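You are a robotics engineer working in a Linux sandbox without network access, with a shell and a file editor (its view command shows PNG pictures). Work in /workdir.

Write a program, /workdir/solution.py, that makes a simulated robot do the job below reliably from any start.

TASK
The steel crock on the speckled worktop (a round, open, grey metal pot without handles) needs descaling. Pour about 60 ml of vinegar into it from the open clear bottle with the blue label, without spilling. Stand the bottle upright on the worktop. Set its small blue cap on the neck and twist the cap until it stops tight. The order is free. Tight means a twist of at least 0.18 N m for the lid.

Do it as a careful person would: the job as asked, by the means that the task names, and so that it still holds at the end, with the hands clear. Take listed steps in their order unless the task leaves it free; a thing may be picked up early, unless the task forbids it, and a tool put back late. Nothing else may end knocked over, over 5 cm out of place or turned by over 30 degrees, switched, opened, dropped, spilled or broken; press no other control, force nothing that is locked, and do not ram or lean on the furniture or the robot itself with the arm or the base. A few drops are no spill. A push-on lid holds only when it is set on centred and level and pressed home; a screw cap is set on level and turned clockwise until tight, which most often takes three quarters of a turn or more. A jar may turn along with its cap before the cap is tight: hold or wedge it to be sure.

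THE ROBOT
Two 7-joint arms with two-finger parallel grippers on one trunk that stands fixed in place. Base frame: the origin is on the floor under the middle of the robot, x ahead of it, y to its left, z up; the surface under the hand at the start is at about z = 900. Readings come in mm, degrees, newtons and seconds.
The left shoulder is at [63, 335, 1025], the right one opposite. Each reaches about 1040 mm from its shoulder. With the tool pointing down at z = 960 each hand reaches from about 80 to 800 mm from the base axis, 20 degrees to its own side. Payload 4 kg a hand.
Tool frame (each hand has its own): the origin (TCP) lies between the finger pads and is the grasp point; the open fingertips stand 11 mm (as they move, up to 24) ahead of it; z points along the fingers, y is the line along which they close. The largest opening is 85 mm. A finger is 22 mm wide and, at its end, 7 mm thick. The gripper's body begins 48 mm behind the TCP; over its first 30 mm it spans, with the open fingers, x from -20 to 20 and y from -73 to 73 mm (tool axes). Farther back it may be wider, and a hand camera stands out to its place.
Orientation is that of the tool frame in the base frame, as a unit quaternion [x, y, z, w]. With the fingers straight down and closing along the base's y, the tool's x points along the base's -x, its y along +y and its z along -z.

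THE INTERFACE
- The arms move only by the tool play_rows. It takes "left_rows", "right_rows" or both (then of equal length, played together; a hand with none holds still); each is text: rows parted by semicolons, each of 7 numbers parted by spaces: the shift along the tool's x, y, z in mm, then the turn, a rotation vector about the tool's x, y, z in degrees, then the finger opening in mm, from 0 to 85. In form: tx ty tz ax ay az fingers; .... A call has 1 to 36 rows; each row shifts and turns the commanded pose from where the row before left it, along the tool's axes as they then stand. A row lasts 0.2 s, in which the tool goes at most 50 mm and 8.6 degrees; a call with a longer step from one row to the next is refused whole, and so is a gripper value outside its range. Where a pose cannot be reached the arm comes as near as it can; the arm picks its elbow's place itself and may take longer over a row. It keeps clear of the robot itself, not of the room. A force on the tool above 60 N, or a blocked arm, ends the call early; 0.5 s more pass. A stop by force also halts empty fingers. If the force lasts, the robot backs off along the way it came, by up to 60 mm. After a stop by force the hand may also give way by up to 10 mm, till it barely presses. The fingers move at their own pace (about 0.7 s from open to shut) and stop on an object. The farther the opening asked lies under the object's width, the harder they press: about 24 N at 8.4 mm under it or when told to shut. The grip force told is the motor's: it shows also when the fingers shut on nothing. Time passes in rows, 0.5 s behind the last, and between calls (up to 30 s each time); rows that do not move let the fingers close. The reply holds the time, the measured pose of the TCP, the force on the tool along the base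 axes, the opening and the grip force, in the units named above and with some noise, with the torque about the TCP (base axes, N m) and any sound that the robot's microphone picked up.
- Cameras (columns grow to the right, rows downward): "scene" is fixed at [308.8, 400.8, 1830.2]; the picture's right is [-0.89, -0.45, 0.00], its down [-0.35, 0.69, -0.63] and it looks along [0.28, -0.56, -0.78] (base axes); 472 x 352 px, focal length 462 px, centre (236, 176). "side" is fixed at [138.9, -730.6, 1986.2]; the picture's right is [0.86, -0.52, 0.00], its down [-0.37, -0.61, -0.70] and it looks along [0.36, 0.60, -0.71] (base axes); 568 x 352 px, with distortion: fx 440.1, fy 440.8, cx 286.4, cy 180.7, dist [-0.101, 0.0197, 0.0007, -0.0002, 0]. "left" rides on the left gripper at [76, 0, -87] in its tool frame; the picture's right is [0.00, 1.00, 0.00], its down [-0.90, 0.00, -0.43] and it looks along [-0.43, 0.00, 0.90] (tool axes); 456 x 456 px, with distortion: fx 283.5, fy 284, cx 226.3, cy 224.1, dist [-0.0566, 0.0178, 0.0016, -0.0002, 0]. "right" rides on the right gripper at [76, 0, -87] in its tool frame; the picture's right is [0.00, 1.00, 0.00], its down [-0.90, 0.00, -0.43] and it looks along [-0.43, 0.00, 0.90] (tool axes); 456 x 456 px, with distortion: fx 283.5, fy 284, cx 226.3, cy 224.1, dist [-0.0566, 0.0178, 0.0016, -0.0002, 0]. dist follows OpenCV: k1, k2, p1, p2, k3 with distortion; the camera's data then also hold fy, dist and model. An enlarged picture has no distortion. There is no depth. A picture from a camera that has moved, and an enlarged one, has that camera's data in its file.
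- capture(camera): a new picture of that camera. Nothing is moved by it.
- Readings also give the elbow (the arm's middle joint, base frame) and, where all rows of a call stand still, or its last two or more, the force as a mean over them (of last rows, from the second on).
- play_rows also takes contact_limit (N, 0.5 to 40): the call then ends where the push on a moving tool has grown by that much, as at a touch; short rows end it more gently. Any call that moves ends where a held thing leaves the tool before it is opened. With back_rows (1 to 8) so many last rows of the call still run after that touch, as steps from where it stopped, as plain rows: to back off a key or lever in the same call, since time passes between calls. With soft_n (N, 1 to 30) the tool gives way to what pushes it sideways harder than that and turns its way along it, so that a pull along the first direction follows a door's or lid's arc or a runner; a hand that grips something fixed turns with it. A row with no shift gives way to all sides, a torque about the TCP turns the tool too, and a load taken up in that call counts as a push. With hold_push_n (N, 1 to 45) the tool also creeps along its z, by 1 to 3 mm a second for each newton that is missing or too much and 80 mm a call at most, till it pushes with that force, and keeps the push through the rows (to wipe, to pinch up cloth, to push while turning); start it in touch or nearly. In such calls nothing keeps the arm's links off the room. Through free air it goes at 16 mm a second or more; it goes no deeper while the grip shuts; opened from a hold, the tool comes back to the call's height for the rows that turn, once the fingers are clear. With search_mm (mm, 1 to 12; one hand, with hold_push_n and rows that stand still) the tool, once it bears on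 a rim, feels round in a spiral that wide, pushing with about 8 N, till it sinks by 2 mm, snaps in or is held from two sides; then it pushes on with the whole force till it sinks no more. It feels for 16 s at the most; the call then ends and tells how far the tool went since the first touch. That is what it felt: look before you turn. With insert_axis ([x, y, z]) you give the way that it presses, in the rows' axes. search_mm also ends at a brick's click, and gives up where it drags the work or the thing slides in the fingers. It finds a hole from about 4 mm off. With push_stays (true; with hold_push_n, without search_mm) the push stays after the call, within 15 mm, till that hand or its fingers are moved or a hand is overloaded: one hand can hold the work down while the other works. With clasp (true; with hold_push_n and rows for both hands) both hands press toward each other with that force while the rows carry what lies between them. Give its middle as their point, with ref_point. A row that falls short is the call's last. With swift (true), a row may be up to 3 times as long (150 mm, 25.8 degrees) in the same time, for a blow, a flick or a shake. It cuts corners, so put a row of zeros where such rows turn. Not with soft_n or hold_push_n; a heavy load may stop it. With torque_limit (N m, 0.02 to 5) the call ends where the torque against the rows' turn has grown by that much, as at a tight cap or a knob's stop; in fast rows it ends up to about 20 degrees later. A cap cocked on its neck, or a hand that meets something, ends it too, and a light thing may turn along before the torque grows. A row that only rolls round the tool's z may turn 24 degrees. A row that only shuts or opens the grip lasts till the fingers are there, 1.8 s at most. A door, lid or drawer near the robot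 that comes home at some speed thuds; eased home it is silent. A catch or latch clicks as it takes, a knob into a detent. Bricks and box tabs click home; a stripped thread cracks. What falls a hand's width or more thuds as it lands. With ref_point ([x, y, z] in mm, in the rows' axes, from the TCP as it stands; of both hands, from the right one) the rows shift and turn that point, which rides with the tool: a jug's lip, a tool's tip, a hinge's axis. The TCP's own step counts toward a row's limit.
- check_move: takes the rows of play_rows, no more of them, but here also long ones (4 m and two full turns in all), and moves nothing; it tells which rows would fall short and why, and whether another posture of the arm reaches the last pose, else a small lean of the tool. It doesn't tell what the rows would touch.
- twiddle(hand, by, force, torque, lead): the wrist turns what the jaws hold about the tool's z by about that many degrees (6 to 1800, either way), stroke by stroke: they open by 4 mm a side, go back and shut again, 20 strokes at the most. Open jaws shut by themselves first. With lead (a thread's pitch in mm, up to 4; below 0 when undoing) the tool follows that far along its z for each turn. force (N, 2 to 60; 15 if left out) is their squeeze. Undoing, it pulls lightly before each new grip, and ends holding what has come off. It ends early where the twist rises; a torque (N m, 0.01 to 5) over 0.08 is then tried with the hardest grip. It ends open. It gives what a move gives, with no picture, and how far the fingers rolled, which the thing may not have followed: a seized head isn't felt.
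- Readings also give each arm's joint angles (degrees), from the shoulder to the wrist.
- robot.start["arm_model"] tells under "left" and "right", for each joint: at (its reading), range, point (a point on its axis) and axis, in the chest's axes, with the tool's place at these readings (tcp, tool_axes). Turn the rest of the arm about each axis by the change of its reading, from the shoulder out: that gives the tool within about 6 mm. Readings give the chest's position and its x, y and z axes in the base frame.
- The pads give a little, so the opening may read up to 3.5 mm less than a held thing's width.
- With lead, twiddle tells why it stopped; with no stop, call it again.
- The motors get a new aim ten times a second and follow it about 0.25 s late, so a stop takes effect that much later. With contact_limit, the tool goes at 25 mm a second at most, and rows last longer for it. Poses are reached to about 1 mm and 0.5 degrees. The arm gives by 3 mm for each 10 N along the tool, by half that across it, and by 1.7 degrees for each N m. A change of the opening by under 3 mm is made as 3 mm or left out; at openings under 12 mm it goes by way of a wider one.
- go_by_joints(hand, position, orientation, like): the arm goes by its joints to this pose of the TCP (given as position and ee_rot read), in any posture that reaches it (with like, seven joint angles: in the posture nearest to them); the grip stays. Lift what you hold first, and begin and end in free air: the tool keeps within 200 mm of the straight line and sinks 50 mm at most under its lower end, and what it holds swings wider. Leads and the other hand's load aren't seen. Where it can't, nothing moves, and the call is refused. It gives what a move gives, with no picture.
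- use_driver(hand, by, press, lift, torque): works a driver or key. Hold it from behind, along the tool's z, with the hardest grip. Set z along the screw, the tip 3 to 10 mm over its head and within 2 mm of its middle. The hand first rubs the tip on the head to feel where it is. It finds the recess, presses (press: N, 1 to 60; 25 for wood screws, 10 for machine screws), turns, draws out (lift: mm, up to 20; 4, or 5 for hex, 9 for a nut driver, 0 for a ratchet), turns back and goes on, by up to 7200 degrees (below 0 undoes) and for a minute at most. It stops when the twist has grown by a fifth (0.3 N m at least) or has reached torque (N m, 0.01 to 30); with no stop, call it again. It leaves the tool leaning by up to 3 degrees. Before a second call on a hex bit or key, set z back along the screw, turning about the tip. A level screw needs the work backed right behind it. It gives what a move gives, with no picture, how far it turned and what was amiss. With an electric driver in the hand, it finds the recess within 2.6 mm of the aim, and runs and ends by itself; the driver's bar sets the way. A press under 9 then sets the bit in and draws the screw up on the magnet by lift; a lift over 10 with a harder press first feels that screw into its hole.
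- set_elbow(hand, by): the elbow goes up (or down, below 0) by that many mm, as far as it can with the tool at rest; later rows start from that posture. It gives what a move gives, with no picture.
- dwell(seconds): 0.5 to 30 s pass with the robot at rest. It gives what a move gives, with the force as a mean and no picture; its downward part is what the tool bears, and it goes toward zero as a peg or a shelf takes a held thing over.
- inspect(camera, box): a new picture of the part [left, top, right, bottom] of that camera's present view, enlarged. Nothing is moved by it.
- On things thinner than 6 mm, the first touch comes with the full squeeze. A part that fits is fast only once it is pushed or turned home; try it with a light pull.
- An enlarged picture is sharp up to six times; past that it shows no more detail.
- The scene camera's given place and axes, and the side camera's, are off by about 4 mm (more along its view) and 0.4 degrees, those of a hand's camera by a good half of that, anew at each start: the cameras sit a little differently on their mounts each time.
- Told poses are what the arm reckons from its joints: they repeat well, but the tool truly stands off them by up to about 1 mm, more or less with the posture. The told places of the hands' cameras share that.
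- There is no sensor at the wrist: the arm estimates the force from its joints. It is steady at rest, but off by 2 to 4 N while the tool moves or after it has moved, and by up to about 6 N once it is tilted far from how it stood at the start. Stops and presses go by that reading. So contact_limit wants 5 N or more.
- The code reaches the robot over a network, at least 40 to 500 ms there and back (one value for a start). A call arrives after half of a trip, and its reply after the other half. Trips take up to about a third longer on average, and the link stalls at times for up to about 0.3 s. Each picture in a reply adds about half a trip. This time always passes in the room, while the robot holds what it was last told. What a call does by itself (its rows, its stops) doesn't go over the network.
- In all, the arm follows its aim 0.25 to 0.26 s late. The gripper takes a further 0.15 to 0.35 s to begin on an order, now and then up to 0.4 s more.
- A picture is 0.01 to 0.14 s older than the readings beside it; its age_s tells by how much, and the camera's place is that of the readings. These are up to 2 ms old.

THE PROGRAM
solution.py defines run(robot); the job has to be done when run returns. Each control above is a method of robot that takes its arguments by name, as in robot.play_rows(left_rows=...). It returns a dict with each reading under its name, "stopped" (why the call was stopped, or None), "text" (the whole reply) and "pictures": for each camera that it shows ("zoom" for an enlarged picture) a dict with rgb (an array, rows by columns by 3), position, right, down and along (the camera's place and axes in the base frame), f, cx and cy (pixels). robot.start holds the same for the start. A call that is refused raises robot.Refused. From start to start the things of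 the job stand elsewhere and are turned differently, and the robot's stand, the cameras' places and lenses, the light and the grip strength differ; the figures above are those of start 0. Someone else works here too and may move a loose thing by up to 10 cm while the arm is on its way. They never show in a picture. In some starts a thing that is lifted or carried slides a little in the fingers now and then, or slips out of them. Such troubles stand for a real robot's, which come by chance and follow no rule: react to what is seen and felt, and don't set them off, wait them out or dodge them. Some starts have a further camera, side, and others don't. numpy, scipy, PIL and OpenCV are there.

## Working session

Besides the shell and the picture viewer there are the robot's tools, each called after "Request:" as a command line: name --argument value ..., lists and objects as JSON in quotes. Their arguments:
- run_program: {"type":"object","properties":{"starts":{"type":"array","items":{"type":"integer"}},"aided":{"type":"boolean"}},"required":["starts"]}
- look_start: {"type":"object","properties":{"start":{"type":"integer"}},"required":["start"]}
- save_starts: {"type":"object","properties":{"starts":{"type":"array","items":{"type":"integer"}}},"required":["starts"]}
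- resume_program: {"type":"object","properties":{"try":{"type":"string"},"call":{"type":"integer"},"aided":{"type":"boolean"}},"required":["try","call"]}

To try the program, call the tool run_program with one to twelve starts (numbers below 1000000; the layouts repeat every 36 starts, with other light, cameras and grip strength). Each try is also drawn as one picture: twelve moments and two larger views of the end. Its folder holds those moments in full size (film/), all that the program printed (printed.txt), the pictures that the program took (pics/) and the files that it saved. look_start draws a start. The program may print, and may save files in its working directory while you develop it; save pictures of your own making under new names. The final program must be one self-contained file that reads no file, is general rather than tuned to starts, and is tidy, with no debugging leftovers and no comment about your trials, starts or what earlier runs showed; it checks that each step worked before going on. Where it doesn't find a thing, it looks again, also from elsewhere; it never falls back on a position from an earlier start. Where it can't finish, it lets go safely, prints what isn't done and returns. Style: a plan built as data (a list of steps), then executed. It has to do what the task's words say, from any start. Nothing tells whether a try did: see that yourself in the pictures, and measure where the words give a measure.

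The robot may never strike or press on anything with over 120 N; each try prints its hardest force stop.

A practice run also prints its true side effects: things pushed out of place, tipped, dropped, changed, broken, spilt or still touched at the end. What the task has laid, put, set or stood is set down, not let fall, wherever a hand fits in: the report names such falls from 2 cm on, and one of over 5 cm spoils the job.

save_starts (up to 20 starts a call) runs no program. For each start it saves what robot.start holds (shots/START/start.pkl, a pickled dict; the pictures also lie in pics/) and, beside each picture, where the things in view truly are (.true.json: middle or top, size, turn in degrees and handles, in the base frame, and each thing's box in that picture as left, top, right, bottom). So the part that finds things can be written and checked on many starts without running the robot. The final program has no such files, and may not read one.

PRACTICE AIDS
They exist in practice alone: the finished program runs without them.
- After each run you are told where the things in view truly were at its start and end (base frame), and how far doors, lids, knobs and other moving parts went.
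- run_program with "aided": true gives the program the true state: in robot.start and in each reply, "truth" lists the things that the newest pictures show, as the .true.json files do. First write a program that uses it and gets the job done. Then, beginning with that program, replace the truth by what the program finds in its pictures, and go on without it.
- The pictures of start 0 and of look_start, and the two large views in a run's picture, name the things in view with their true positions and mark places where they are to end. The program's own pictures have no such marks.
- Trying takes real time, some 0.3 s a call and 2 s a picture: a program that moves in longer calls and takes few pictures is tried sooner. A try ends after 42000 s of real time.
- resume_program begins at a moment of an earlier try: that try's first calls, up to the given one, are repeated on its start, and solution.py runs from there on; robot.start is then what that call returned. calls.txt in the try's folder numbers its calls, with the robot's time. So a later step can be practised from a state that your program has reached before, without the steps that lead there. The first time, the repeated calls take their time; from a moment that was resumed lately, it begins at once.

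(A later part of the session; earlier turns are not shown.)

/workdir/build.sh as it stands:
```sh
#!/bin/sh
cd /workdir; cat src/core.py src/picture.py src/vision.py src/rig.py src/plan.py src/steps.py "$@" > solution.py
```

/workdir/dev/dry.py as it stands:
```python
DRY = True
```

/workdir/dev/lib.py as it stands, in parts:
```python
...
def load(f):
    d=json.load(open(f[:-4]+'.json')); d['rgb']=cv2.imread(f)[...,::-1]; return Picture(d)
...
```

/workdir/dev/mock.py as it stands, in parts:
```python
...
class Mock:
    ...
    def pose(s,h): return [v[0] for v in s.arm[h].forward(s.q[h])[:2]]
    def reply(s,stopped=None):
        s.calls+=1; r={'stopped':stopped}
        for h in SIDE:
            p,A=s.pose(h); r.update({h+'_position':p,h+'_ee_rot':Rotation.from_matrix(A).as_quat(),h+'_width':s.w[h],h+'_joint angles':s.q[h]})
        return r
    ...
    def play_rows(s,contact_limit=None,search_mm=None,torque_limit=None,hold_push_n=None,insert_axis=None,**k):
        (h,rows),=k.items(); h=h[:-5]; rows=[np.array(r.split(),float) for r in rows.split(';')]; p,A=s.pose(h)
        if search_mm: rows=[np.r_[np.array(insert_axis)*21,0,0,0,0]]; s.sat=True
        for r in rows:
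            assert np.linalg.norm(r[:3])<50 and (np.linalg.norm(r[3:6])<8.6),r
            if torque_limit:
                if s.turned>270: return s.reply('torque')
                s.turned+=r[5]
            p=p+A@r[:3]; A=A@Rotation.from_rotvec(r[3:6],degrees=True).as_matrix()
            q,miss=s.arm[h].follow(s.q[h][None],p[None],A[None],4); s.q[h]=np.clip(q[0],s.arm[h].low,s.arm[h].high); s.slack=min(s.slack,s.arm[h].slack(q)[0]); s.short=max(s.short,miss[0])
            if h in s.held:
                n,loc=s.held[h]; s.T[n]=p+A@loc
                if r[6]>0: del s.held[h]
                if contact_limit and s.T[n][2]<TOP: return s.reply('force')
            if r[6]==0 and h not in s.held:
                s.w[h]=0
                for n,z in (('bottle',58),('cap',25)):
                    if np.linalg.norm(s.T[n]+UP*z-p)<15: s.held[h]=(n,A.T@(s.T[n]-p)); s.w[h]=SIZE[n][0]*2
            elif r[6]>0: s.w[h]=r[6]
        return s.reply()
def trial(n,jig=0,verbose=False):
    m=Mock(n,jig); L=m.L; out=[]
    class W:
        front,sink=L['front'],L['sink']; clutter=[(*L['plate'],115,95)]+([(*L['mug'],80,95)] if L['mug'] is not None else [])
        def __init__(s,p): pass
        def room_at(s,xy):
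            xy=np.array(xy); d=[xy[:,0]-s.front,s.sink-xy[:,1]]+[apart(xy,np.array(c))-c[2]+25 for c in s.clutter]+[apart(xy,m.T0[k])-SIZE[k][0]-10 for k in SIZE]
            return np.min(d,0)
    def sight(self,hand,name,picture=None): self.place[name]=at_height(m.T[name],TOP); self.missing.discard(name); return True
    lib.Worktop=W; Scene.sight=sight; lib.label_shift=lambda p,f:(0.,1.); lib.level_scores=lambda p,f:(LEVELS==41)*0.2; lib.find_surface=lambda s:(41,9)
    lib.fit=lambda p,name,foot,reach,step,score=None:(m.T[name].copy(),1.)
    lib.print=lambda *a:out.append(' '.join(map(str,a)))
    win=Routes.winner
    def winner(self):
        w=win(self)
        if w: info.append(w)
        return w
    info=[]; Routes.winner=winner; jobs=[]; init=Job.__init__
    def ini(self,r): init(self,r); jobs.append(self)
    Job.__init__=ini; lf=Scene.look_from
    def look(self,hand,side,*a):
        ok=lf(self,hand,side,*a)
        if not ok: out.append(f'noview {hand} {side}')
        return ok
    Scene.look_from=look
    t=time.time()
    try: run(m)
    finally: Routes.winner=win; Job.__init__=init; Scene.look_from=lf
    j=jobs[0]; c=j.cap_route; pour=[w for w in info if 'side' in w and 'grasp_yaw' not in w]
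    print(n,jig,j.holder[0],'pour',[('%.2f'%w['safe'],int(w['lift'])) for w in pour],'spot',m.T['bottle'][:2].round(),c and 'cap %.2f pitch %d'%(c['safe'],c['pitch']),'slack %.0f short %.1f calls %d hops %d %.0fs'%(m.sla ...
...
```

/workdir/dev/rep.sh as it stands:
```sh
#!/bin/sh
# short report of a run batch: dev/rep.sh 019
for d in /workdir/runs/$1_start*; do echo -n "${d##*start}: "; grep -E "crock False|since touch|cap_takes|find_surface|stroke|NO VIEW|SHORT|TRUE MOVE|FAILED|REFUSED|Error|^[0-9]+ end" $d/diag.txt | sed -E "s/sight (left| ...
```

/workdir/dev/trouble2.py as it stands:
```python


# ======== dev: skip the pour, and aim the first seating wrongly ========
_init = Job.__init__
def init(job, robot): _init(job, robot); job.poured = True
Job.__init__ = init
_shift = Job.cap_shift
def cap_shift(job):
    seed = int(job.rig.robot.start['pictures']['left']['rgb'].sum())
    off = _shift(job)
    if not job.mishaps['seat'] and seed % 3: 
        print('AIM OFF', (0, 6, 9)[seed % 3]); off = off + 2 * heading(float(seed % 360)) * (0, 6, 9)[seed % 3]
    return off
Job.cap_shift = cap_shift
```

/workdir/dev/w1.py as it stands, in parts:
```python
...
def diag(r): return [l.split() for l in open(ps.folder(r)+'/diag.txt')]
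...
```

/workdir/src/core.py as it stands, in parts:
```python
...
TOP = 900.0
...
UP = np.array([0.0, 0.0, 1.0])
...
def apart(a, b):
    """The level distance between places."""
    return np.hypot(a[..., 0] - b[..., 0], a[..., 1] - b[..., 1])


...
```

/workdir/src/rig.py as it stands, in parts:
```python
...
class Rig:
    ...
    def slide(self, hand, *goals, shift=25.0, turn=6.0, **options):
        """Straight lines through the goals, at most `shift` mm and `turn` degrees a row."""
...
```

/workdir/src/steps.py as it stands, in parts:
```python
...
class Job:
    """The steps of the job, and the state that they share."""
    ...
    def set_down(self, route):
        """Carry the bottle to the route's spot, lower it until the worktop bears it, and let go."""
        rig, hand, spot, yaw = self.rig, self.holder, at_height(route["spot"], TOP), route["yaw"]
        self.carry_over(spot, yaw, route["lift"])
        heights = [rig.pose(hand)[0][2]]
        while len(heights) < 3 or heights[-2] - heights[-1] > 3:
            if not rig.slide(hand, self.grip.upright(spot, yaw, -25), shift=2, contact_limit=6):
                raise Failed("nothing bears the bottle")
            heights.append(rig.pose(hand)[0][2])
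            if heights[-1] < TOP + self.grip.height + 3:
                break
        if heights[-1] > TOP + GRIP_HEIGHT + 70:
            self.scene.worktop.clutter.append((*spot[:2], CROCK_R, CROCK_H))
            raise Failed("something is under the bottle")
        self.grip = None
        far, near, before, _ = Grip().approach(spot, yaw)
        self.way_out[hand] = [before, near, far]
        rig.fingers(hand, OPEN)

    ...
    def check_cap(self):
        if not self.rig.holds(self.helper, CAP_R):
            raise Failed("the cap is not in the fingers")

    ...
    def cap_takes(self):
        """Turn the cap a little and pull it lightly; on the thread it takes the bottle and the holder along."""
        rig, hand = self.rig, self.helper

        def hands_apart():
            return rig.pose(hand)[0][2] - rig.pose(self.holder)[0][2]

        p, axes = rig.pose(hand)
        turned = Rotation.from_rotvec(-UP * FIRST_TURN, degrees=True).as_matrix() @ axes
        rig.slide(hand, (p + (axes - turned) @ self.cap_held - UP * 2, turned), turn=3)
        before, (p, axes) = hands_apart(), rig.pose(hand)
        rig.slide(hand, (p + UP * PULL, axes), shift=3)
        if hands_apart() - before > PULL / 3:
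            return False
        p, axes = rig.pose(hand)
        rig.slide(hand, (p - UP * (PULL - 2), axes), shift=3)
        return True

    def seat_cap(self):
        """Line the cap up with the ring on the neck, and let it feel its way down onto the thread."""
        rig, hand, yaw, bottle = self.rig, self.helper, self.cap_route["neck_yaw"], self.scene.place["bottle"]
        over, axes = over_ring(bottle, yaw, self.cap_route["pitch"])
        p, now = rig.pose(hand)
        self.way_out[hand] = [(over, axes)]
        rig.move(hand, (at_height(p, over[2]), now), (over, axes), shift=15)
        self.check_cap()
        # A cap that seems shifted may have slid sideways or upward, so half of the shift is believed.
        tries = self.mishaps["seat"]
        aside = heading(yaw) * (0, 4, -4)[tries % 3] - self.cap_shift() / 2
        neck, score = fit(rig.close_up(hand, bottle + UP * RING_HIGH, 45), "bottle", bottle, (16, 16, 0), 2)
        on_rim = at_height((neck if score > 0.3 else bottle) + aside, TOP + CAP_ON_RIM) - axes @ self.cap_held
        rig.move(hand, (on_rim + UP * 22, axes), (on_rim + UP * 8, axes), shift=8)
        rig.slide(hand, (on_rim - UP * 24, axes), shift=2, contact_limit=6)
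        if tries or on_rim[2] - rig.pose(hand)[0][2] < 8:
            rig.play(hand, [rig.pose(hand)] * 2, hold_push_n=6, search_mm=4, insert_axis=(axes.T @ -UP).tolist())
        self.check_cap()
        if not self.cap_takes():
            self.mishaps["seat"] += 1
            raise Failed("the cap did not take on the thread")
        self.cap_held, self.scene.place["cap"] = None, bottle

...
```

```bash
cd /workdir && python3 - <<'EOF'
def sub(p,a,b):
    s=open(p).read(); assert s.count(a)==1,(p,a,s.count(a)); open(p,'w').write(s.replace(a,b))
S='src/steps.py'
sub(S,'''contact_limit=6)
        if tries or on_rim''','''contact_limit=6)
        self.check_cap()
        if tries or on_rim''')
sub(S,'''tolist())
        self.check_cap()
        if not self.cap_takes''','''tolist())
        if not self.cap_takes''')
sub('dev/mock.py',"""                if contact_limit and s.T[n][2]<TOP: return s.reply('force')
""","""                if contact_limit and s.T[n][2]<TOP+175*(n=='cap' and apart(s.T[n],s.T['bottle'])<10): return s.reply('force')
""")
sub('dev/mock.py',"def trial(n,","""_takes=Job.cap_takes
Job.cap_takes=lambda j: (_takes(j),j.rig.slide(j.helper,(j.rig.pose(j.helper)[0]-UP*10,j.rig.pose(j.helper)[1])),True)[2]
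def trial(n,""")
EOF
(python3 dev/mock.py 0 $(seq 0 17) > v/m1.txt 2>&1 &  python3 dev/mock.py 0 $(seq 18 35) > v/m2.txt 2>&1; wait); cat v/m1.txt v/m2.txt | cut -c1-170
```

```text
0 0 l pour [('0.73', 35)] spot [ 510. -167.] cap 1.43 pitch 90 slack 16 short 0.0 calls 85 hops 19 13s ['Done.']
1 0 l pour [('0.73', 35)] spot [ 467. -280.] cap 0.98 pitch 90 slack 17 short 0.0 calls 81 hops 18 12s ['Done.']
2 0 l pour [('0.73', 35)] spot [ 467. -280.] cap 0.99 pitch 90 slack 17 short 0.0 calls 91 hops 28 14s ['Done.']
3 0 l pour [('0.73', 35)] spot [ 477. -130.] cap 1.11 pitch 66 slack 17 short 0.0 calls 85 hops 20 15s ['Done.']
4 0 r pour [('0.73', 35)] spot [477. 220.] cap 1.37 pitch 90 slack 13 short 0.0 calls 92 hops 23 17s ['Done.']
5 0 l pour [('0.73', 35)] spot [ 467. -180.] cap 0.96 pitch 114 slack 14 short 0.0 calls 85 hops 22 15s ['Done.']
6 0 l pour [('0.73', 35)] spot [ 467. -180.] cap 1.50 pitch 90 slack 17 short 0.0 calls 82 hops 19 13s ['Done.']
7 0 l pour [('0.73', 35)] spot [ 467. -330.] cap 1.50 pitch 90 slack 17 short 0.0 calls 85 hops 22 13s ['Done.']
8 0 l pour [('0.73', 35)] spot [ 467. -180.] cap 1.50 pitch 90 slack 17 short 0.0 calls 93 hops 28 13s ['Done.']
9 0 l pour [('0.73', 35)] spot [ 477. -230.] cap 1.12 pitch 90 slack 13 short 0.0 calls 80 hops 18 14s ['Done.']
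10 0 l pour [('0.73', 35)] spot [ 567. -130.] cap 1.25 pitch 102 slack 17 short 0.0 calls 86 hops 22 16s ['Done.']
11 0 l pour [('0.73', 35)] spot [ 437. -230.] cap 1.04 pitch 90 slack 13 short 0.0 calls 81 hops 19 14s ['Done.']
12 0 l pour [('0.73', 35)] spot [387.  70.] cap 1.28 pitch 90 slack 15 short 0.0 calls 83 hops 19 14s ['Done.']
13 0 l pour [('0.73', 35)] spot [ 477. -180.] cap 1.21 pitch 90 slack 16 short 0.0 calls 82 hops 17 13s ['Done.']
14 0 l pour [('0.73', 35)] spot [ 427. -230.] cap 1.50 pitch 90 slack 17 short 0.0 calls 85 hops 21 14s ['Done.']
15 0 l pour [('0.73', 35)] spot [ 567. -130.] cap 1.50 pitch 78 slack 14 short 0.0 calls 93 hops 28 15s ['Done.']
16 0 l pour [('0.73', 35)] spot [ 517. -180.] cap 1.42 pitch 90 slack 15 short 0.0 calls 87 hops 23 15s ['Done.']
17 0 l pour [('0.73', 35)] spot [ 517. -130.] cap 1.50 pitch 102 slack 17 short 0.0 calls 87 hops 23 11s ['Done.']
18 0 l pour [('0.73', 35)] spot [ 387. -180.] cap 1.40 pitch 90 slack 15 short 0.0 calls 84 hops 20 14s ['Done.']
19 0 r pour [('0.73', 35)] spot [517. 270.] cap 1.50 pitch 114 slack 17 short 0.0 calls 78 hops 16 14s ['Done.']
20 0 r pour [('0.73', 35)] spot [567. 170.] cap 1.50 pitch 78 slack 17 short 0.0 calls 84 hops 20 15s ['Done.']
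21 0 l pour [('0.73', 35)] spot [ 517. -230.] cap 1.04 pitch 90 slack 12 short 0.0 calls 86 hops 21 12s ['Done.']
22 0 l pour [('0.73', 35)] spot [427.  70.] cap 1.13 pitch 90 slack 13 short 0.0 calls 83 hops 20 13s ['Done.']
23 0 l pour [('0.73', 35)] spot [487. -30.] cap 1.50 pitch 78 slack 18 short 0.0 calls 84 hops 21 15s ['Done.']
24 0 r pour [('0.73', 35)] spot [517. 120.] cap 1.50 pitch 102 slack 16 short 0.0 calls 95 hops 30 13s ['Done.']
25 0 l pour [('0.73', 35)] spot [ 517. -180.] cap 1.08 pitch 90 slack 13 short 0.0 calls 83 hops 20 14s ['Done.']
26 0 l pour [('0.73', 35)] spot [ 467. -180.] cap 1.50 pitch 90 slack 17 short 0.0 calls 87 hops 21 14s ['Done.']
27 0 l pour [('0.73', 35)] spot [ 477. -130.] cap 1.13 pitch 90 slack 13 short 0.0 calls 89 hops 24 10s ['Done.']
28 0 l pour [('0.73', 35)] spot [ 567. -130.] cap 1.50 pitch 78 slack 17 short 0.0 calls 85 hops 20 15s ['Done.']
29 0 r pour [('0.73', 35)] spot [517. 120.] cap 1.50 pitch 78 slack 17 short 0.0 calls 93 hops 29 15s ['Done.']
30 0 l pour [('0.73', 35)] spot [ 512. -187.] cap 1.12 pitch 90 slack 13 short 0.0 calls 85 hops 21 14s ['Done.']
31 0 r pour [('0.73', 35)] spot [487.  20.] cap 1.09 pitch 102 slack 13 short 0.0 calls 87 hops 20 19s ['Done.']
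32 0 r pour [('0.73', 35)] spot [397. 120.] cap 1.24 pitch 102 slack 17 short 0.0 calls 86 hops 18 17s ['Done.']
33 0 l pour [('0.73', 35)] spot [ 517. -130.] cap 1.12 pitch 90 slack 13 short 0.0 calls 84 hops 19 11s ['Done.']
34 0 l pour [('0.73', 35)] spot [ 467. -280.] cap 1.50 pitch 90 slack 17 short 0.0 calls 83 hops 18 17s ['Done.']
35 0 r pour [('0.73', 35)] spot [517. 170.] cap 1.50 pitch 102 slack 17 short 0.0 calls 97 hops 32 12s ['Done.']
```

```bash
cd /workdir && grep -E "==|FAILED|REFUSED|set_down|choose_hand|__init__|NO VIEW|sight .* cap" runs/024_start4756/diag.txt | head -40 | cut -c1-260; echo; grep -E "==|FAILED|REFUSED|set_down|choose_hand|NO VIEW" runs/024_start4681/diag.txt | head -24 | cut -c1-260; grep -c REFUSED runs/02[34]_*/diag.txt | tr '\n' ' '; ./build.sh dev/dry.py dev/trouble2.py dev/wrap.py
```

```text
0 == free the hands t 0.0 real 0
0 == find the things t 0.0 real 0
6 sight left cap True [nan nan]
27 __init__ 327.0 268.0 [[790.0, -520.0, 119.0, 95.0], [530.0, -800.0, 111.0, 95.0], [635.0, -775.0, 89.0, 95.0], [430.0, -760.0, 74.0, 95.0], [485.0, -645.0, 72.0, 95.0]] true [630.0, -518.0, 900.0] [473.0, -603.0, 944.0]
27 == turn the cap the right way up t 32.7 real 199
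27 == take the bottle t 32.7 real 199
27 choose_hand right safe 1.50 -90.0 None None None
43 == carry the bottle to the crock t 62.4 real 364
43 == choose a place for the bottle t 62.4 real 364
44 sight left cap True [ 4.  -1.2]
44 == pour 60 ml into the crock t 62.4 real 375
44 == stand the bottle on the worktop t 62.4 real 375
55 set_down [592.  120.    0.6] 15.0 35.0 tcp [592.6 119.8 958.7]
55 == steady the bottle t 104.4 real 643
60 == take the cap t 111.9 real 688
60 FAILED there is no free way with the cap
60 == free the hands t 111.9 real 688
62 == find the things t 117.1 real 718
62 == turn the cap the right way up t 117.1 real 718
62 == take the bottle t 117.1 real 718
62 choose_hand left safe 1.50 45.0 None None None
78 == carry the bottle to the crock t 148.7 real 899
78 == choose a place for the bottle t 148.7 real 899
79 sight right cap True [0.5 3. ]
79 == pour 60 ml into the crock t 148.7 real 910
79 == stand the bottle on the worktop t 148.7 real 910
88 set_down [ 512.  -280.     0.3] -30.0 35.0 tcp [ 513.  -280.5  959.1]
88 == steady the bottle t 183.2 real 1114
93 == take the cap t 191.0 real 1156
101 sight right cap True [0.8 1.2]
107 == set the cap on the neck t 220.6 real 1346
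113 FAILED the cap did not take on the thread
113 == take the cap t 246.1 real 1537
113 == set the cap on the neck t 246.1 real 1537
119 FAILED the cap did not take on the thread
119 == take the cap t 269.3 real 1713
119 == set the cap on the neck t 269.3 real 1713
126 == twist the cap tight t 293.9 real 1896
153 == let go t 341.7 real 2206

0 == free the hands t 0.0 real 0
0 == find the things t 0.0 real 0
30 == turn the cap the right way up t 46.3 real 264
30 == take the bottle t 46.3 real 264
30 choose_hand left safe 1.50 -120.0 None None None
43 FAILED the bottle slid in the fingers
43 == free the hands t 68.6 real 396
47 set_down [ 312.5 -170.8    0. ] -120.0 35.0 tcp [ 313.  -170.8  988.4]
49 == find the things t 80.5 real 464
49 == turn the cap the right way up t 80.5 real 464
49 == take the bottle t 80.5 real 464
49 choose_hand left safe 1.50 -120.0 None None None
51 FAILED there is no free way to the bottle
51 == free the hands t 83.5 real 484
51 == find the things t 83.5 real 484
51 == turn the cap the right way up t 83.5 real 484
51 == take the bottle t 83.5 real 484
51 choose_hand left safe 1.50 -120.0 None None None
68 == carry the bottle to the crock t 119.1 real 673
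68 == choose a place for the bottle t 119.1 real 673
69 == pour 60 ml into the crock t 119.1 real 680
69 == stand the bottle on the worktop t 119.1 real 680
74 set_down [342.  -80.    0.1] -105.0 35.0 tcp [342.1 -79.2 958. ]
74 == steady the bottle t 134.8 real 786
runs/023_start4238/diag.txt:0 runs/023_start4248/diag.txt:0 runs/023_start4287/diag.txt:0 runs/023_start4325/diag.txt:0 runs/023_start4366/diag.txt:0 runs/023_start4407/diag.txt:0 runs/023_start4451/diag.txt:0 runs/023_start4477/diag.txt:0 runs/023_start4520/diag.txt:0 runs/023_start4564/diag.txt:0 runs/023_start4604/diag.txt:0 runs/023_start4643/diag.txt:0 runs/024_start4604/diag.txt:0 runs/024_start4681/diag.txt:0 runs/024_start4718/diag.txt:0 runs/024_start4756/diag.txt:0 runs/024_start4795/diag.txt:0 runs/024_start4833/diag.txt:0 runs/024_start4871/diag.txt:0 runs/024_start4910/diag.txt:0 runs/024_start4949/diag.txt:0 runs/024_start4987/diag.txt:0 runs/024_start5026/diag.txt:0 runs/024_start5065/diag.txt:0 
```

Request:
run_program --starts '[4604,4681,4718,4756,4795,4833,4871,4910,4949,4987,5026,5065]' --aided true

```text
start 4604: the program ran to its end; ended at 233 s after 122 calls; force stops 0; side effects: none; picture: runs/025_start4604/film.png
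truly, at the start (base frame, mm): condiment bottle middle [744.0, -260.0, 993.0], turned -3.0 degrees; steel crock middle [749.0, 10.0, 962.0], turned 105.0 degrees; right kitchen unit worktop top [630.0, -518.0, 900.0], turned -90.0 degrees; lid middle [630.0, 20.0, 909.0], turned -90.0 degrees
truly, at the end (base frame, mm): condiment bottle middle [517.0, 170.0, 993.0], turned 58.0 degrees; steel crock middle [749.0, 10.0, 962.0], turned 105.0 degrees; right kitchen unit worktop top [630.0, -518.0, 900.0], turned -90.0 degrees; lid middle [517.0, 170.0, 1080.0], turned -2.0 degrees; dishwasher program dial middle [333.0, -105.0, 777.0], turned to 0.0 degrees (shut 0.0, open 240.0)
truly, parts that move: dishwasher program dial turns from 0 (shut) to 240 (open) degrees: 0 at the start, 0 to 0 on the way, 0 at the end
AIM OFF 9
set the cap on the neck: the cap did not take on the thread
Done.

start 4681: the program ran to its end; ended at 289 s after 145 calls; force stops 0; side effects: none; picture: runs/025_start4681/film.png
truly, at the start (base frame, mm): condiment bottle middle [318.0, -163.0, 993.0], turned 171.0 degrees; steel crock middle [744.0, -206.0, 962.0], turned 109.0 degrees; right kitchen unit worktop top [580.0, -518.0, 900.0], turned -90.0 degrees; lid middle [580.0, 20.0, 909.0], turned -90.0 degrees; tumbler middle [680.0, -15.0, 1558.0], turned 112.0 degrees; tumbler middle [680.0, -103.0, 1558.0], turned 172.0 degrees
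truly, at the end (base frame, mm): condiment bottle middle [381.0, -323.0, 993.0], turned -168.0 degrees; steel crock middle [744.0, -206.0, 962.0], turned 109.0 degrees; right kitchen unit worktop top [580.0, -518.0, 900.0], turned -90.0 degrees; lid middle [381.0, -323.0, 1080.0], turned -75.0 degrees; mug middle [423.0, -516.0, 944.0], turned 79.0 degrees; dishwasher program dial middle [283.0, -105.0, 777.0], turned to 0.0 degrees (shut 0.0, open 240.0)
truly, parts that move: dishwasher program dial turns from 0 (shut) to 240 (open) degrees: 0 at the start, 0 to 0 on the way, 0 at the end; tap spout turns from 0 (shut) to 60 (open) degrees: 0 at the start, 0 to 0 on the way, 0 at the end; tap lever turns from 0 (shut) to 40 (open) degrees: 0 at the start, 0 to 0 on the way, 0 at the end; top kitchen unit pan drawer slides from 0 (shut) to 475 (open) mm: 0 at the start, 0 to 0 on the way, 0 at the end
stand the bottle on the worktop: the bottle slid in the fingers
take the bottle: there is no free way to the bottle
AIM OFF 6
set the cap on the neck: the cap did not take on the thread
Done.

start 4718: the program ran to its end; ended at 291 s after 125 calls; force stops 0; side effects: none; picture: runs/025_start4718/film.png
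truly, at the start (base frame, mm): condiment bottle middle [405.0, 34.0, 993.0], turned 174.0 degrees; steel crock middle [722.0, -141.0, 962.0], turned 163.0 degrees; right kitchen unit worktop top [580.0, -518.0, 900.0], turned -90.0 degrees; lid middle [580.0, 20.0, 909.0], turned -90.0 degrees
truly, at the end (base frame, mm): condiment bottle middle [408.0, 36.0, 993.0], turned 173.0 degrees; steel crock middle [722.0, -141.0, 962.0], turned 163.0 degrees; lid middle [408.0, 36.0, 1080.0], turned -3.0 degrees
AIM OFF 9
set the cap on the neck: the cap did not take on the thread
set the cap on the neck: the cap did not take on the thread
Done.

start 4756: the program ran to its end; ended at 324 s after 155 calls; force stops 0; side effects: none; picture: runs/025_start4756/film.png
truly, at the start (base frame, mm): condiment bottle middle [501.0, -462.0, 993.0], turned 36.0 degrees; steel crock middle [730.0, -202.0, 962.0], turned -123.0 degrees; right kitchen unit worktop top [630.0, -518.0, 900.0], turned -90.0 degrees; mug middle [473.0, -603.0, 944.0], turned 79.0 degrees
truly, at the end (base frame, mm): condiment bottle middle [508.0, -273.0, 993.0], turned 68.0 degrees; steel crock middle [730.0, -202.0, 962.0], turned -123.0 degrees; right kitchen unit worktop top [630.0, -518.0, 900.0], turned -90.0 degrees; lid middle [508.0, -273.0, 1080.0], turned -33.0 degrees; dishwasher program dial middle [333.0, -105.0, 777.0], turned to 0.0 degrees (shut 0.0, open 240.0); mug middle [473.0, -603.0, 944.0], turned 79.0 degrees; plate middle [790.0, -500.0, 911.0], turned -90.0 degrees
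truly, parts that move: dishwasher program dial turns from 0 (shut) to 240 (open) degrees: 0 at the start, 0 to 0 on the way, 0 at the end; tap spout turns from 0 (shut) to 60 (open) degrees: 0 at the start, 0 to 0 on the way, 0 at the end
take the cap: there is no free way with the cap
AIM OFF 9
set the cap on the neck: the cap did not take on the thread
Done.

start 4795: the program ran to its end; ended at 181 s after 101 calls; force stops 0; side effects: none; picture: runs/025_start4795/film.png
truly, at the start (base frame, mm): condiment bottle middle [390.0, -116.0, 993.0], turned 139.0 degrees; steel crock middle [623.0, -227.0, 962.0], turned 98.0 degrees; right kitchen unit worktop top [580.0, -518.0, 900.0], turned -90.0 degrees; lid middle [580.0, 20.0, 909.0], turned -90.0 degrees
truly, at the end (base frame, mm): condiment bottle middle [426.0, -27.0, 993.0], turned 149.0 degrees; steel crock middle [623.0, -227.0, 962.0], turned 98.0 degrees; right kitchen unit worktop top [580.0, -518.0, 900.0], turned -90.0 degrees; lid middle [426.0, -27.0, 1080.0], turned -3.0 degrees; dishwasher program dial middle [283.0, -105.0, 777.0], turned to 0.0 degrees (shut 0.0, open 240.0)
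truly, parts that move: dishwasher program dial turns from 0 (shut) to 240 (open) degrees: 0 at the start, 0 to 0 on the way, 0 at the end
Done.

start 4833: the program ran to its end; ended at 176 s after 101 calls; force stops 0; side effects: none; picture: runs/025_start4833/film.png
truly, at the start (base frame, mm): condiment bottle middle [431.0, -86.0, 993.0], turned 96.0 degrees; steel crock middle [662.0, -149.0, 962.0], turned -5.0 degrees; right kitchen unit worktop top [630.0, -518.0, 900.0], turned -90.0 degrees; lid middle [630.0, 20.0, 909.0], turned -90.0 degrees
truly, at the end (base frame, mm): condiment bottle middle [431.0, -87.0, 993.0], turned 88.0 degrees; steel crock middle [662.0, -149.0, 962.0], turned -5.0 degrees; right kitchen unit worktop top [630.0, -518.0, 900.0], turned -90.0 degrees; lid middle [431.0, -87.0, 1081.0], turned -7.0 degrees
AIM OFF 6
Done.

start 4871: the program ran to its end; ended at 207 s after 107 calls; force stops 0; side effects: none; picture: runs/025_start4871/film.png
truly, at the start (base frame, mm): condiment bottle middle [417.0, -100.0, 993.0], turned -178.0 degrees; steel crock middle [593.0, -112.0, 962.0], turned 71.0 degrees; right kitchen unit worktop top [630.0, -518.0, 900.0], turned -90.0 degrees; lid middle [630.0, 20.0, 909.0], turned -90.0 degrees
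truly, at the end (base frame, mm): condiment bottle middle [421.0, -99.0, 993.0], turned -175.0 degrees; steel crock middle [593.0, -112.0, 962.0], turned 71.0 degrees; right kitchen unit worktop top [630.0, -518.0, 900.0], turned -90.0 degrees; lid middle [421.0, -99.0, 1080.0], turned -61.0 degrees
AIM OFF 9
set the cap on the neck: the cap did not take on the thread
Done.

start 4910: the program ran to its end; ended at 229 s after 117 calls; force stops 0; side effects: none; picture: runs/025_start4910/film.png
truly, at the start (base frame, mm): condiment bottle middle [520.0, -100.0, 993.0], turned 110.0 degrees; steel crock middle [798.0, -50.0, 962.0], turned 18.0 degrees; right kitchen unit worktop top [580.0, -518.0, 900.0], turned -90.0 degrees; mug middle [423.0, -384.0, 944.0], turned 79.0 degrees; lid middle [580.0, 20.0, 909.0], turned -90.0 degrees
truly, at the end (base frame, mm): condiment bottle middle [460.0, -227.0, 993.0], turned 49.0 degrees; steel crock middle [798.0, -50.0, 962.0], turned 18.0 degrees; right kitchen unit worktop top [580.0, -518.0, 900.0], turned -90.0 degrees; lid middle [460.0, -227.0, 1080.0], turned -32.0 degrees; mug middle [423.0, -384.0, 944.0], turned 79.0 degrees
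AIM OFF 6
set the cap on the neck: the cap did not take on the thread
Done.

start 4949: the program ran to its end; ended at 256 s after 111 calls; force stops 0; side effects: none; picture: runs/025_start4949/film.png
truly, at the start (base frame, mm): condiment bottle middle [456.0, -9.0, 993.0], turned 174.0 degrees; steel crock middle [731.0, 154.0, 962.0], turned 88.0 degrees; right kitchen unit worktop top [630.0, -468.0, 900.0], turned -90.0 degrees; mug middle [473.0, -323.0, 944.0], turned 79.0 degrees; lid middle [630.0, 70.0, 909.0], turned -90.0 degrees
truly, at the end (base frame, mm): condiment bottle middle [395.0, 73.0, 993.0], turned -170.0 degrees; steel crock middle [731.0, 154.0, 962.0], turned 88.0 degrees; right kitchen unit worktop top [630.0, -468.0, 900.0], turned -90.0 degrees; lid middle [395.0, 73.0, 1080.0], turned 28.0 degrees
AIM OFF 6
set the cap on the neck: the cap did not take on the thread
Done.

start 4987: the program ran to its end; ended at 229 s after 113 calls; force stops 0; side effects: none; picture: runs/025_start4987/film.png
truly, at the start (base frame, mm): condiment bottle middle [652.0, 292.0, 993.0], turned -127.0 degrees; steel crock middle [740.0, 102.0, 962.0], turned -2.0 degrees; right kitchen unit worktop top [630.0, -468.0, 900.0], turned -90.0 degrees; mug middle [473.0, -226.0, 944.0], turned 80.0 degrees; lid middle [630.0, 70.0, 909.0], turned -90.0 degrees
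truly, at the end (base frame, mm): condiment bottle middle [521.0, -30.0, 993.0], turned -178.0 degrees; steel crock middle [740.0, 102.0, 962.0], turned -2.0 degrees; right kitchen unit worktop top [630.0, -468.0, 900.0], turned -90.0 degrees; lid middle [521.0, -30.0, 1081.0], turned -31.0 degrees; mug middle [473.0, -226.0, 944.0], turned 80.0 degrees; dishwasher program dial middle [333.0, -55.0, 777.0], turned to 0.0 degrees (shut 0.0, open 240.0)
truly, parts that move: dishwasher program dial turns from 0 (shut) to 240 (open) degrees: 0 at the start, 0 to 0 on the way, 0 at the end; tap lever turns from 0 (shut) to 40 (open) degrees: 0 at the start, 0 to 0 on the way, 0 at the end; tap spout turns from 0 (shut) to 60 (open) degrees: 0 at the start, 0 to 0 on the way, 0 at the end
Done.

start 5026: the program ran to its end; ended at 249 s after 134 calls; force stops 0; side effects: none; picture: runs/025_start5026/film.png
truly, at the start (base frame, mm): condiment bottle middle [569.0, 80.0, 993.0], turned 0.0 degrees; steel crock middle [806.0, 211.0, 962.0], turned 174.0 degrees; right kitchen unit worktop top [580.0, -518.0, 900.0], turned -90.0 degrees; lid middle [580.0, 20.0, 909.0], turned -90.0 degrees; tumbler middle [680.0, -103.0, 1558.0], turned 172.0 degrees; tumbler middle [680.0, -15.0, 1558.0], turned 112.0 degrees
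truly, at the end (base frame, mm): condiment bottle middle [466.0, 169.0, 993.0], turned 13.0 degrees; steel crock middle [806.0, 211.0, 962.0], turned 174.0 degrees; right kitchen unit worktop top [580.0, -518.0, 900.0], turned -90.0 degrees; lid middle [466.0, 169.0, 1080.0], turned -1.0 degrees; dishwasher program dial middle [283.0, -105.0, 777.0], turned to 0.0 degrees (shut 0.0, open 240.0)
truly, parts that move: dishwasher program dial turns from 0 (shut) to 240 (open) degrees: 0 at the start, 0 to 0 on the way, 0 at the end
take the bottle: the bottle slid in the fingers
AIM OFF 6
set the cap on the neck: the cap did not take on the thread
Done.

start 5065: the program ran to its end; ended at 223 s after 127 calls; force stops 0; side effects: none; picture: runs/025_start5065/film.png
truly, at the start (base frame, mm): condiment bottle middle [608.0, -126.0, 993.0], turned -87.0 degrees; steel crock middle [807.0, -13.0, 962.0], turned -152.0 degrees; right kitchen unit worktop top [630.0, -518.0, 900.0], turned -90.0 degrees; lid middle [630.0, 20.0, 909.0], turned -90.0 degrees
truly, at the end (base frame, mm): condiment bottle middle [516.0, -129.0, 993.0], turned -104.0 degrees; steel crock middle [807.0, -13.0, 962.0], turned -152.0 degrees; right kitchen unit worktop top [630.0, -518.0, 900.0], turned -90.0 degrees; lid middle [516.0, -129.0, 1080.0], turned -2.0 degrees; dishwasher program dial middle [333.0, -105.0, 777.0], turned to 0.0 degrees (shut 0.0, open 240.0)
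truly, parts that move: dishwasher program dial turns from 0 (shut) to 240 (open) degrees: 0 at the start, 0 to 0 on the way, 0 at the end
take the bottle: the bottle slid in the fingers
Done.
```

```bash
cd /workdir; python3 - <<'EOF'
import pickle,glob,numpy as np
np.set_printoptions(precision=1,suppress=True,linewidth=200)
for d in sorted(glob.glob('runs/025_start*')):
    L=pickle.load(open(d+'/log.pkl','rb')); print(d[-4:],end=' ')
    ends=[int(l.split()[0]) for l in open(d+'/diag.txt') if ' cap_takes ' in l]; oks=['True' in l for l in open(d+'/diag.txt') if ' cap_takes ' in l]
    for n,ok in zip(ends,oks):
        i=n-1-ok; k=L[i][1]; h,o=('left','right') if 'left_rows' in k else ('right','left')
        a,b=L[i-1][2],L[i][2]
        T={t['name']:t for t in a['truth']}
        rel=np.subtract(T['lid']['centre'],T['condiment bottle']['centre'])-[0,0,91]
        print(ok,rel,'part %.1f F %.0f'%(b[h+'_position'][2]-b[o+'_position'][2]-a[h+'_position'][2]+a[o+'_position'][2],b[h+'_ft_force'][2]),'srch' if 'search_mm' in L[i-2][1] else '',end=' | ')
    tw=[(e[1],e[2]) for e in L if 'torque_limit' in e[1]]
    print('Mz',[(r[h+'_moment'][2],r[o+'_moment'][2]) for k,r in tw[-3:]])
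EOF
dev/rep.sh 025 | sed -E 's/.*cap_takes True[^;]*;//'
```

```text
4604 False [-9. -2. 11.] part 7.1 F -0 srch | True [ 0.  0. -1.] part 0.1 F -12 srch | Mz [(-0.33, 0.18), (-0.14, -0.01), (0.26, -0.21)]
4681 False [ 1. -4. 11.] part 8.0 F -1 srch | True [ 1.  0. -1.] part 0.1 F -11 srch | Mz [(-0.5, 0.79), (-0.32, 0.75), (0.28, 0.26)]
4718 False [-9. -4. 11.] part 6.2 F -2 srch | False [ 4. -1. 12.] part 7.1 F -2 srch | True [ 1. -1.  0.] part -0.2 F -16 srch | Mz [(-0.19, 0.82), (-0.04, 0.81), (0.14, 0.26)]
4756 False [ 9. -6. 11.] part 7.2 F -2 srch | True [ 1.  0. -1.] part -0.2 F -10 srch | Mz [(-0.05, -0.43), (-0.39, 0.18), (0.02, -0.35)]
4795 True [ 0. -1. -1.] part -0.0 F -15 srch | Mz [(0.02, -0.18), (-0.12, -0.05), (0.41, -0.76)]
4833 True [ 0.  0. -1.] part 0.0 F -14 srch | Mz [(-0.33, -0.18), (-0.22, -0.14), (-0.03, -0.36)]
4871 False [ 7. -6. 11.] part 6.9 F -2 srch | True [ 0.  0. -1.] part 0.2 F -15 srch | Mz [(-0.25, 0.39), (-0.12, 0.31), (0.09, 0.13)]
4910 False [ 1.  5. 11.] part 6.6 F -2 srch | True [ 0.  0. -1.] part 0.3 F -13 srch | Mz [(-0.11, 0.63), (-0.21, 0.76), (0.0, 0.51)]
4949 False [-3.  6. 11.] part 6.5 F 1 srch | True [ 0.  0. -1.] part 0.2 F -16 srch | Mz [(-0.11, 0.49), (-0.14, 0.69), (0.23, 0.12)]
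4987 True [2. 1. 0.] part 0.2 F -14 srch | Mz [(-0.07, -0.02), (-0.35, 0.27), (-0.16, 0.0)]
5026 False [ 5. -4. 11.] part 6.6 F 1 srch | True [1. 0. 0.] part 0.1 F -13 srch | Mz [(-0.17, 0.63), (-0.35, 0.9), (0.1, 0.38)]
5065 True [ 0.  0. -1.] part -0.1 F -12 srch | Mz [(-0.42, 0.6), (-0.42, 0.71), (0.04, 0.13)]
121F;120F;7T;3T;5T;real 1393;
120F;120F;12T;4T;5T;real 1565;
120F;120F;14T;5T;3T;real 1587;
120F;120F;17T;2T;5T;real 1762;
120F;120F;17T;3T;11F;real 1201;
119F;119F;9T;5T;8T;real 1149;
121F;120F;13T;7T;5T;real 1291;
120F;119F;19T;3T;4T;real 1398;
120F;119F;5T;5T;7T;real 1491;
119F;119T;7T;8T;real 1433;
121F;120F;13T;5T;5T;real 1546;
120F;120F;11T;3T;6T;real 1375;
```

```bash
cd /workdir && sed -i 's|hands_apart() - before > PULL / 3|hands_apart() - before > PULL / 4|' src/steps.py && python3 - <<'EOF'
import pickle,glob,collections
C=collections.Counter()
for d in sorted(glob.glob('runs/02[35]_start*')):
    for n,k,r,_ in pickle.load(open(d+'/log.pkl','rb')):
        for a,v in r.items():
            if 'sound' in a or 'heard' in a or 'micro' in a: C[(a,str(v)[:60])]+=1
print(C)
EOF
./build.sh; cp solution.py bak/final_v1.py; python3 -c "import solution; print(len(open('solution.py').read().splitlines()))"; grep -n "#" solution.py | grep -v -- "-----"; python3 -c "
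print([(s,s%36) for s in (5112,5151,5194,5239,5281,5326)])"
```

```text
Counter({('heard', 'thud'): 1})
1586
16:# The things.
26:# The cap's lower edge over the worktop: on the bottle's rim, and sunk onto the thread.
29:# The vinegar: ml in the upright bottle by level, and ml that stay in it by tilt.
34:# The furniture, from the worktop's front edge and the sink's near edge.
39:# How the bottle and the cap are held and carried.
936:    # A close-up's middle and radius; the score that finds a thing, and the one that confirms it.
938:    # The radii of the balls that cover a thing, by their heights.
941:    # Which camera, how far to its own side, and the x and y that it looks at.
1067:    # -- both hands
1112:    # -- the bottle
1335:    # -- the cap
1480:        # A cap that seems shifted may have slid sideways or upward, so half of the shift is believed.
[(5112, 0), (5151, 3), (5194, 10), (5239, 19), (5281, 25), (5326, 34)]
```

Request:
run_program --starts '[5112,5151,5194,5239,5281,5326]'

```text
start 5112: the program ran to its end; ended at 305 s after 135 calls; force stops 0; side effects: none; picture: runs/026_start5112/film.png
truly, at the start (base frame, mm): condiment bottle middle [510.0, -167.0, 993.0], turned -23.0 degrees; steel crock middle [858.0, 102.0, 962.0], turned 113.0 degrees; right kitchen unit worktop top [630.0, -568.0, 900.0], turned -90.0 degrees; mug middle [473.0, -407.0, 944.0], turned 79.0 degrees
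truly, at the end (base frame, mm): condiment bottle middle [508.0, -167.0, 993.0], turned -47.0 degrees; steel crock middle [858.0, 102.0, 962.0], turned 113.0 degrees; lid middle [508.0, -167.0, 1080.0], turned -3.0 degrees; mug middle [473.0, -407.0, 944.0], turned 79.0 degrees
truly, parts that move: tap spout turns from 0 (shut) to 60 (open) degrees: 0 at the start, 0 to 0 on the way, 0 at the end; tap lever turns from 0 (shut) to 40 (open) degrees: 0 at the start, 0 to 0 on the way, 0 at the end
Done.

start 5151: the program ran to its end; ended at 590 s after 271 calls; force stops 0; side effects: none; picture: runs/026_start5151/film.png
truly, at the start (base frame, mm): condiment bottle middle [529.0, -381.0, 993.0], turned 68.0 degrees; steel crock middle [749.0, 23.0, 962.0], turned -120.0 degrees; right kitchen unit worktop top [630.0, -518.0, 900.0], turned -90.0 degrees; mug middle [473.0, -522.0, 944.0], turned 79.0 degrees; lid middle [630.0, 20.0, 909.0], turned -90.0 degrees
truly, at the end (base frame, mm): condiment bottle middle [460.0, -332.0, 993.0], turned 73.0 degrees; steel crock middle [749.0, 23.0, 962.0], turned -120.0 degrees; right kitchen unit worktop top [630.0, -518.0, 900.0], turned -90.0 degrees; lid middle [460.0, -332.0, 1080.0], turned -27.0 degrees; mug middle [473.0, -522.0, 944.0], turned 79.0 degrees; plate middle [790.0, -500.0, 911.0], turned -90.0 degrees
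truly, parts that move: tap spout turns from 0 (shut) to 60 (open) degrees: 0 at the start, 0 to 0 on the way, 0 at the end; tap lever turns from 0 (shut) to 40 (open) degrees: 0 at the start, 0 to 0 on the way, 0 at the end
set the cap on the neck: stopped in row 7 (right hand): the held thing left the tool; the commanded pose is now the measured one
take the cap: the cap has fallen over
Done.

start 5194: the program ran to its end; ended at 239 s after 133 calls; force stops 0; side effects: none; picture: runs/026_start5194/film.png
truly, at the start (base frame, mm): condiment bottle middle [682.0, -128.0, 993.0], turned 158.0 degrees; steel crock middle [724.0, 185.0, 962.0], turned -118.0 degrees; right kitchen unit worktop top [680.0, -468.0, 900.0], turned -90.0 degrees; mug middle [523.0, -485.0, 944.0], turned 79.0 degrees
truly, at the end (base frame, mm): condiment bottle middle [559.0, -131.0, 993.0], turned 147.0 degrees; steel crock middle [724.0, 185.0, 962.0], turned -118.0 degrees; right kitchen unit worktop top [680.0, -468.0, 900.0], turned -90.0 degrees; lid middle [559.0, -131.0, 1080.0], turned -6.0 degrees; mug middle [523.0, -485.0, 944.0], turned 79.0 degrees
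Done.

start 5239: the program ran to its end; ended at 284 s after 129 calls; force stops 0; side effects: none; picture: runs/026_start5239/film.png
truly, at the start (base frame, mm): condiment bottle middle [652.0, 292.0, 993.0], turned -127.0 degrees; steel crock middle [740.0, 102.0, 962.0], turned -2.0 degrees; right kitchen unit worktop top [630.0, -468.0, 900.0], turned -90.0 degrees; mug middle [473.0, -226.0, 944.0], turned 79.0 degrees; lid middle [630.0, 70.0, 909.0], turned -90.0 degrees
truly, at the end (base frame, mm): condiment bottle middle [479.0, 218.0, 993.0], turned -145.0 degrees; steel crock middle [740.0, 102.0, 962.0], turned -2.0 degrees; right kitchen unit worktop top [630.0, -468.0, 900.0], turned -90.0 degrees; lid middle [479.0, 218.0, 1080.0], turned -1.0 degrees; dishwasher program dial middle [333.0, -55.0, 777.0], turned to 0.0 degrees (shut 0.0, open 240.0)
truly, parts that move: dishwasher program dial turns from 0 (shut) to 240 (open) degrees: 0 at the start, 0 to 0 on the way, 0 at the end; tap spout turns from 0 (shut) to 60 (open) degrees: 0 at the start, 0 to 0 on the way, 0 at the end; tap lever turns from 0 (shut) to 40 (open) degrees: 0 at the start, 0 to 0 on the way, 0 at the end
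Done.

start 5281: the program ran to its end; ended at 254 s after 121 calls; force stops 0; side effects: none; picture: runs/026_start5281/film.png
truly, at the start (base frame, mm): condiment bottle middle [608.0, -126.0, 993.0], turned -87.0 degrees; steel crock middle [807.0, -13.0, 962.0], turned -152.0 degrees; right kitchen unit worktop top [630.0, -518.0, 900.0], turned -90.0 degrees; lid middle [630.0, 20.0, 909.0], turned -90.0 degrees
truly, at the end (base frame, mm): condiment bottle middle [514.0, -180.0, 993.0], turned -138.0 degrees; steel crock middle [807.0, -13.0, 962.0], turned -152.0 degrees; right kitchen unit worktop top [630.0, -518.0, 900.0], turned -90.0 degrees; lid middle [514.0, -180.0, 1080.0], turned -4.0 degrees
Done.

start 5326: the program ran to its end; ended at 620 s after 227 calls; force stops 0; side effects: none; picture: runs/026_start5326/film.png
truly, at the start (base frame, mm): condiment bottle middle [591.0, -205.0, 993.0], turned -15.0 degrees; steel crock middle [666.0, 150.0, 962.0], turned 105.0 degrees; right kitchen unit worktop top [580.0, -518.0, 900.0], turned -90.0 degrees; mug middle [306.0, -413.0, 944.0], turned 79.0 degrees; lid middle [580.0, 20.0, 909.0], turned -90.0 degrees
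truly, at the end (base frame, mm): condiment bottle middle [459.0, 216.0, 993.0], turned 45.0 degrees; steel crock middle [666.0, 150.0, 962.0], turned 105.0 degrees; right kitchen unit worktop top [580.0, -518.0, 900.0], turned -90.0 degrees; lid middle [477.0, -90.0, 909.0], turned -109.0 degrees
truly, parts that move: tap spout turns from 0 (shut) to 60 (open) degrees: 0 at the start, 0 to 0 on the way, 0 at the end; tap lever turns from 0 (shut) to 40 (open) degrees: 0 at the start, 0 to 0 on the way, 0 at the end
take the cap: stopped in row 14 (right hand): the held thing left the tool; the commanded pose is now the measured one
take the cap: there is no free way with the cap
take the bottle: the bottle slid in the fingers
set the cap on the neck: the cap did not take on the thread
set the cap on the neck: the cap did not take on the thread
set the cap on the neck: the cap did not take on the thread
set the cap on the neck: the cap did not take on the thread
set the cap on the neck: the cap did not take on the thread
set the cap on the neck: the cap did not take on the thread
Not done: set the cap on the neck; twist the cap tight; let go
```

```bash
cd /workdir; d=runs/026_start5326; sed -n '95,230p' $d/calls.txt | cut -c1-130; ls $d/pics | grep png | tail -45 | tr '\n' ' '
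```

```text
95 213.9 s go_by_joints
96 216.4 s go_by_joints
97 216.8 s inspect
98 220.7 s go_by_joints
99 223.2 s go_by_joints
100 223.6 s inspect
101 225.9 s play_rows
102 229.3 s go_by_joints
103 232.2 s go_by_joints
104 234.5 s go_by_joints
105 237.2 s go_by_joints
106 239.9 s go_by_joints
107 240.3 s inspect
108 243.1 s play_rows
109 243.5 s inspect
110 246.9 s play_rows
111 249.9 s play_rows
112 250.4 s inspect
113 252.5 s play_rows
114 253.0 s inspect
115 254.9 s inspect
116 258.1 s play_rows
117 259.6 s play_rows
118 260.7 s play_rows
119 264.7 s play_rows
120 268.3 s go_by_joints
121 270.6 s go_by_joints
122 271.0 s inspect
123 274.9 s go_by_joints
124 275.3 s inspect
125 277.2 s play_rows
126 280.7 s go_by_joints
127 284.0 s go_by_joints
128 286.9 s go_by_joints
129 289.9 s go_by_joints
130 293.3 s go_by_joints
131 296.7 s go_by_joints
132 297.1 s inspect
133 299.1 s play_rows
134 299.5 s inspect
135 303.1 s play_rows
136 305.3 s play_rows
137 305.8 s inspect
138 307.9 s play_rows
139 308.3 s inspect
140 309.0 s inspect
141 317.2 s inspect
142 328.2 s play_rows
143 328.7 s inspect
144 335.1 s play_rows
145 335.6 s inspect
146 342.0 s play_rows
147 342.4 s inspect
148 349.1 s play_rows
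149 349.5 s inspect
150 355.5 s play_rows
151 361.2 s play_rows
152 367.0 s play_rows
153 369.9 s play_rows
154 371.7 s play_rows
155 373.5 s play_rows
156 375.2 s play_rows
157 375.7 s inspect
158 379.1 s play_rows
159 381.6 s play_rows
160 384.2 s play_rows
161 387.4 s go_by_joints
162 390.1 s go_by_joints
163 392.8 s go_by_joints
164 395.6 s go_by_joints
165 398.9 s play_rows
166 399.3 s inspect
167 401.1 s play_rows
168 403.4 s play_rows
169 405.7 s play_rows
170 406.1 s inspect
171 408.5 s play_rows
172 412.3 s play_rows
173 416.8 s play_rows
174 417.2 s inspect
175 417.9 s inspect
176 420.1 s play_rows
177 423.1 s play_rows
178 440.6 s play_rows
179 442.7 s play_rows
180 444.4 s play_rows
181 446.6 s play_rows
182 447.1 s inspect
183 447.7 s inspect
184 450.3 s play_rows
185 453.6 s play_rows
186 471.2 s play_rows
187 473.2 s play_rows
188 475.1 s play_rows
189 477.2 s play_rows
190 477.6 s inspect
191 478.2 s inspect
192 480.4 s play_rows
193 483.8 s play_rows
194 501.4 s play_rows
195 503.6 s play_rows
196 505.3 s play_rows
197 507.5 s play_rows
198 507.9 s inspect
199 508.6 s inspect
200 511.0 s play_rows
201 514.7 s play_rows
202 532.2 s play_rows
203 534.2 s play_rows
204 535.9 s play_rows
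205 538.0 s play_rows
206 538.5 s inspect
207 539.1 s inspect
208 541.5 s play_rows
209 545.1 s play_rows
210 562.6 s play_rows
211 564.5 s play_rows
212 566.3 s play_rows
213 568.5 s play_rows
214 568.9 s inspect
215 569.6 s inspect
216 571.8 s play_rows
217 575.2 s play_rows
218 592.7 s play_rows
219 595.0 s play_rows
220 596.7 s play_rows
221 602.5 s play_rows
222 605.2 s play_rows
223 608.6 s play_rows
224 610.3 s play_rows
225 614.3 s play_rows
226 615.8 s play_rows
227 619.6 s play_rows
066_zoom.png 077_zoom.png 078_zoom.png 081_zoom.png 083_zoom.png 086_zoom.png 092_zoom.png 101_zoom.png 105_zoom.png 111_right.png 112_zoom.png 122_zoom.png 125_zoom.png 134_zoom.png 136_zoom.png 139_zoom.png 141_zoom.png 143_zoom.png 151_zoom.png 153_zoom.png 162_zoom.png 165_zoom.png 168_zoom.png 170_zoom.png 171_zoom.png 172_zoom.png 175_zoom.png 178_zoom.png 180_zoom.png 182_zoom.png 192_zoom.png 202_zoom.png 206_zoom.png 211_zoom.png 212_zoom.png 220_zoom.png 221_zoom.png 229_zoom.png 230_zoom.png 238_zoom.png 239_zoom.png 247_zoom.png 248_zoom.png 256_zoom.png 257_zoom.png 
```

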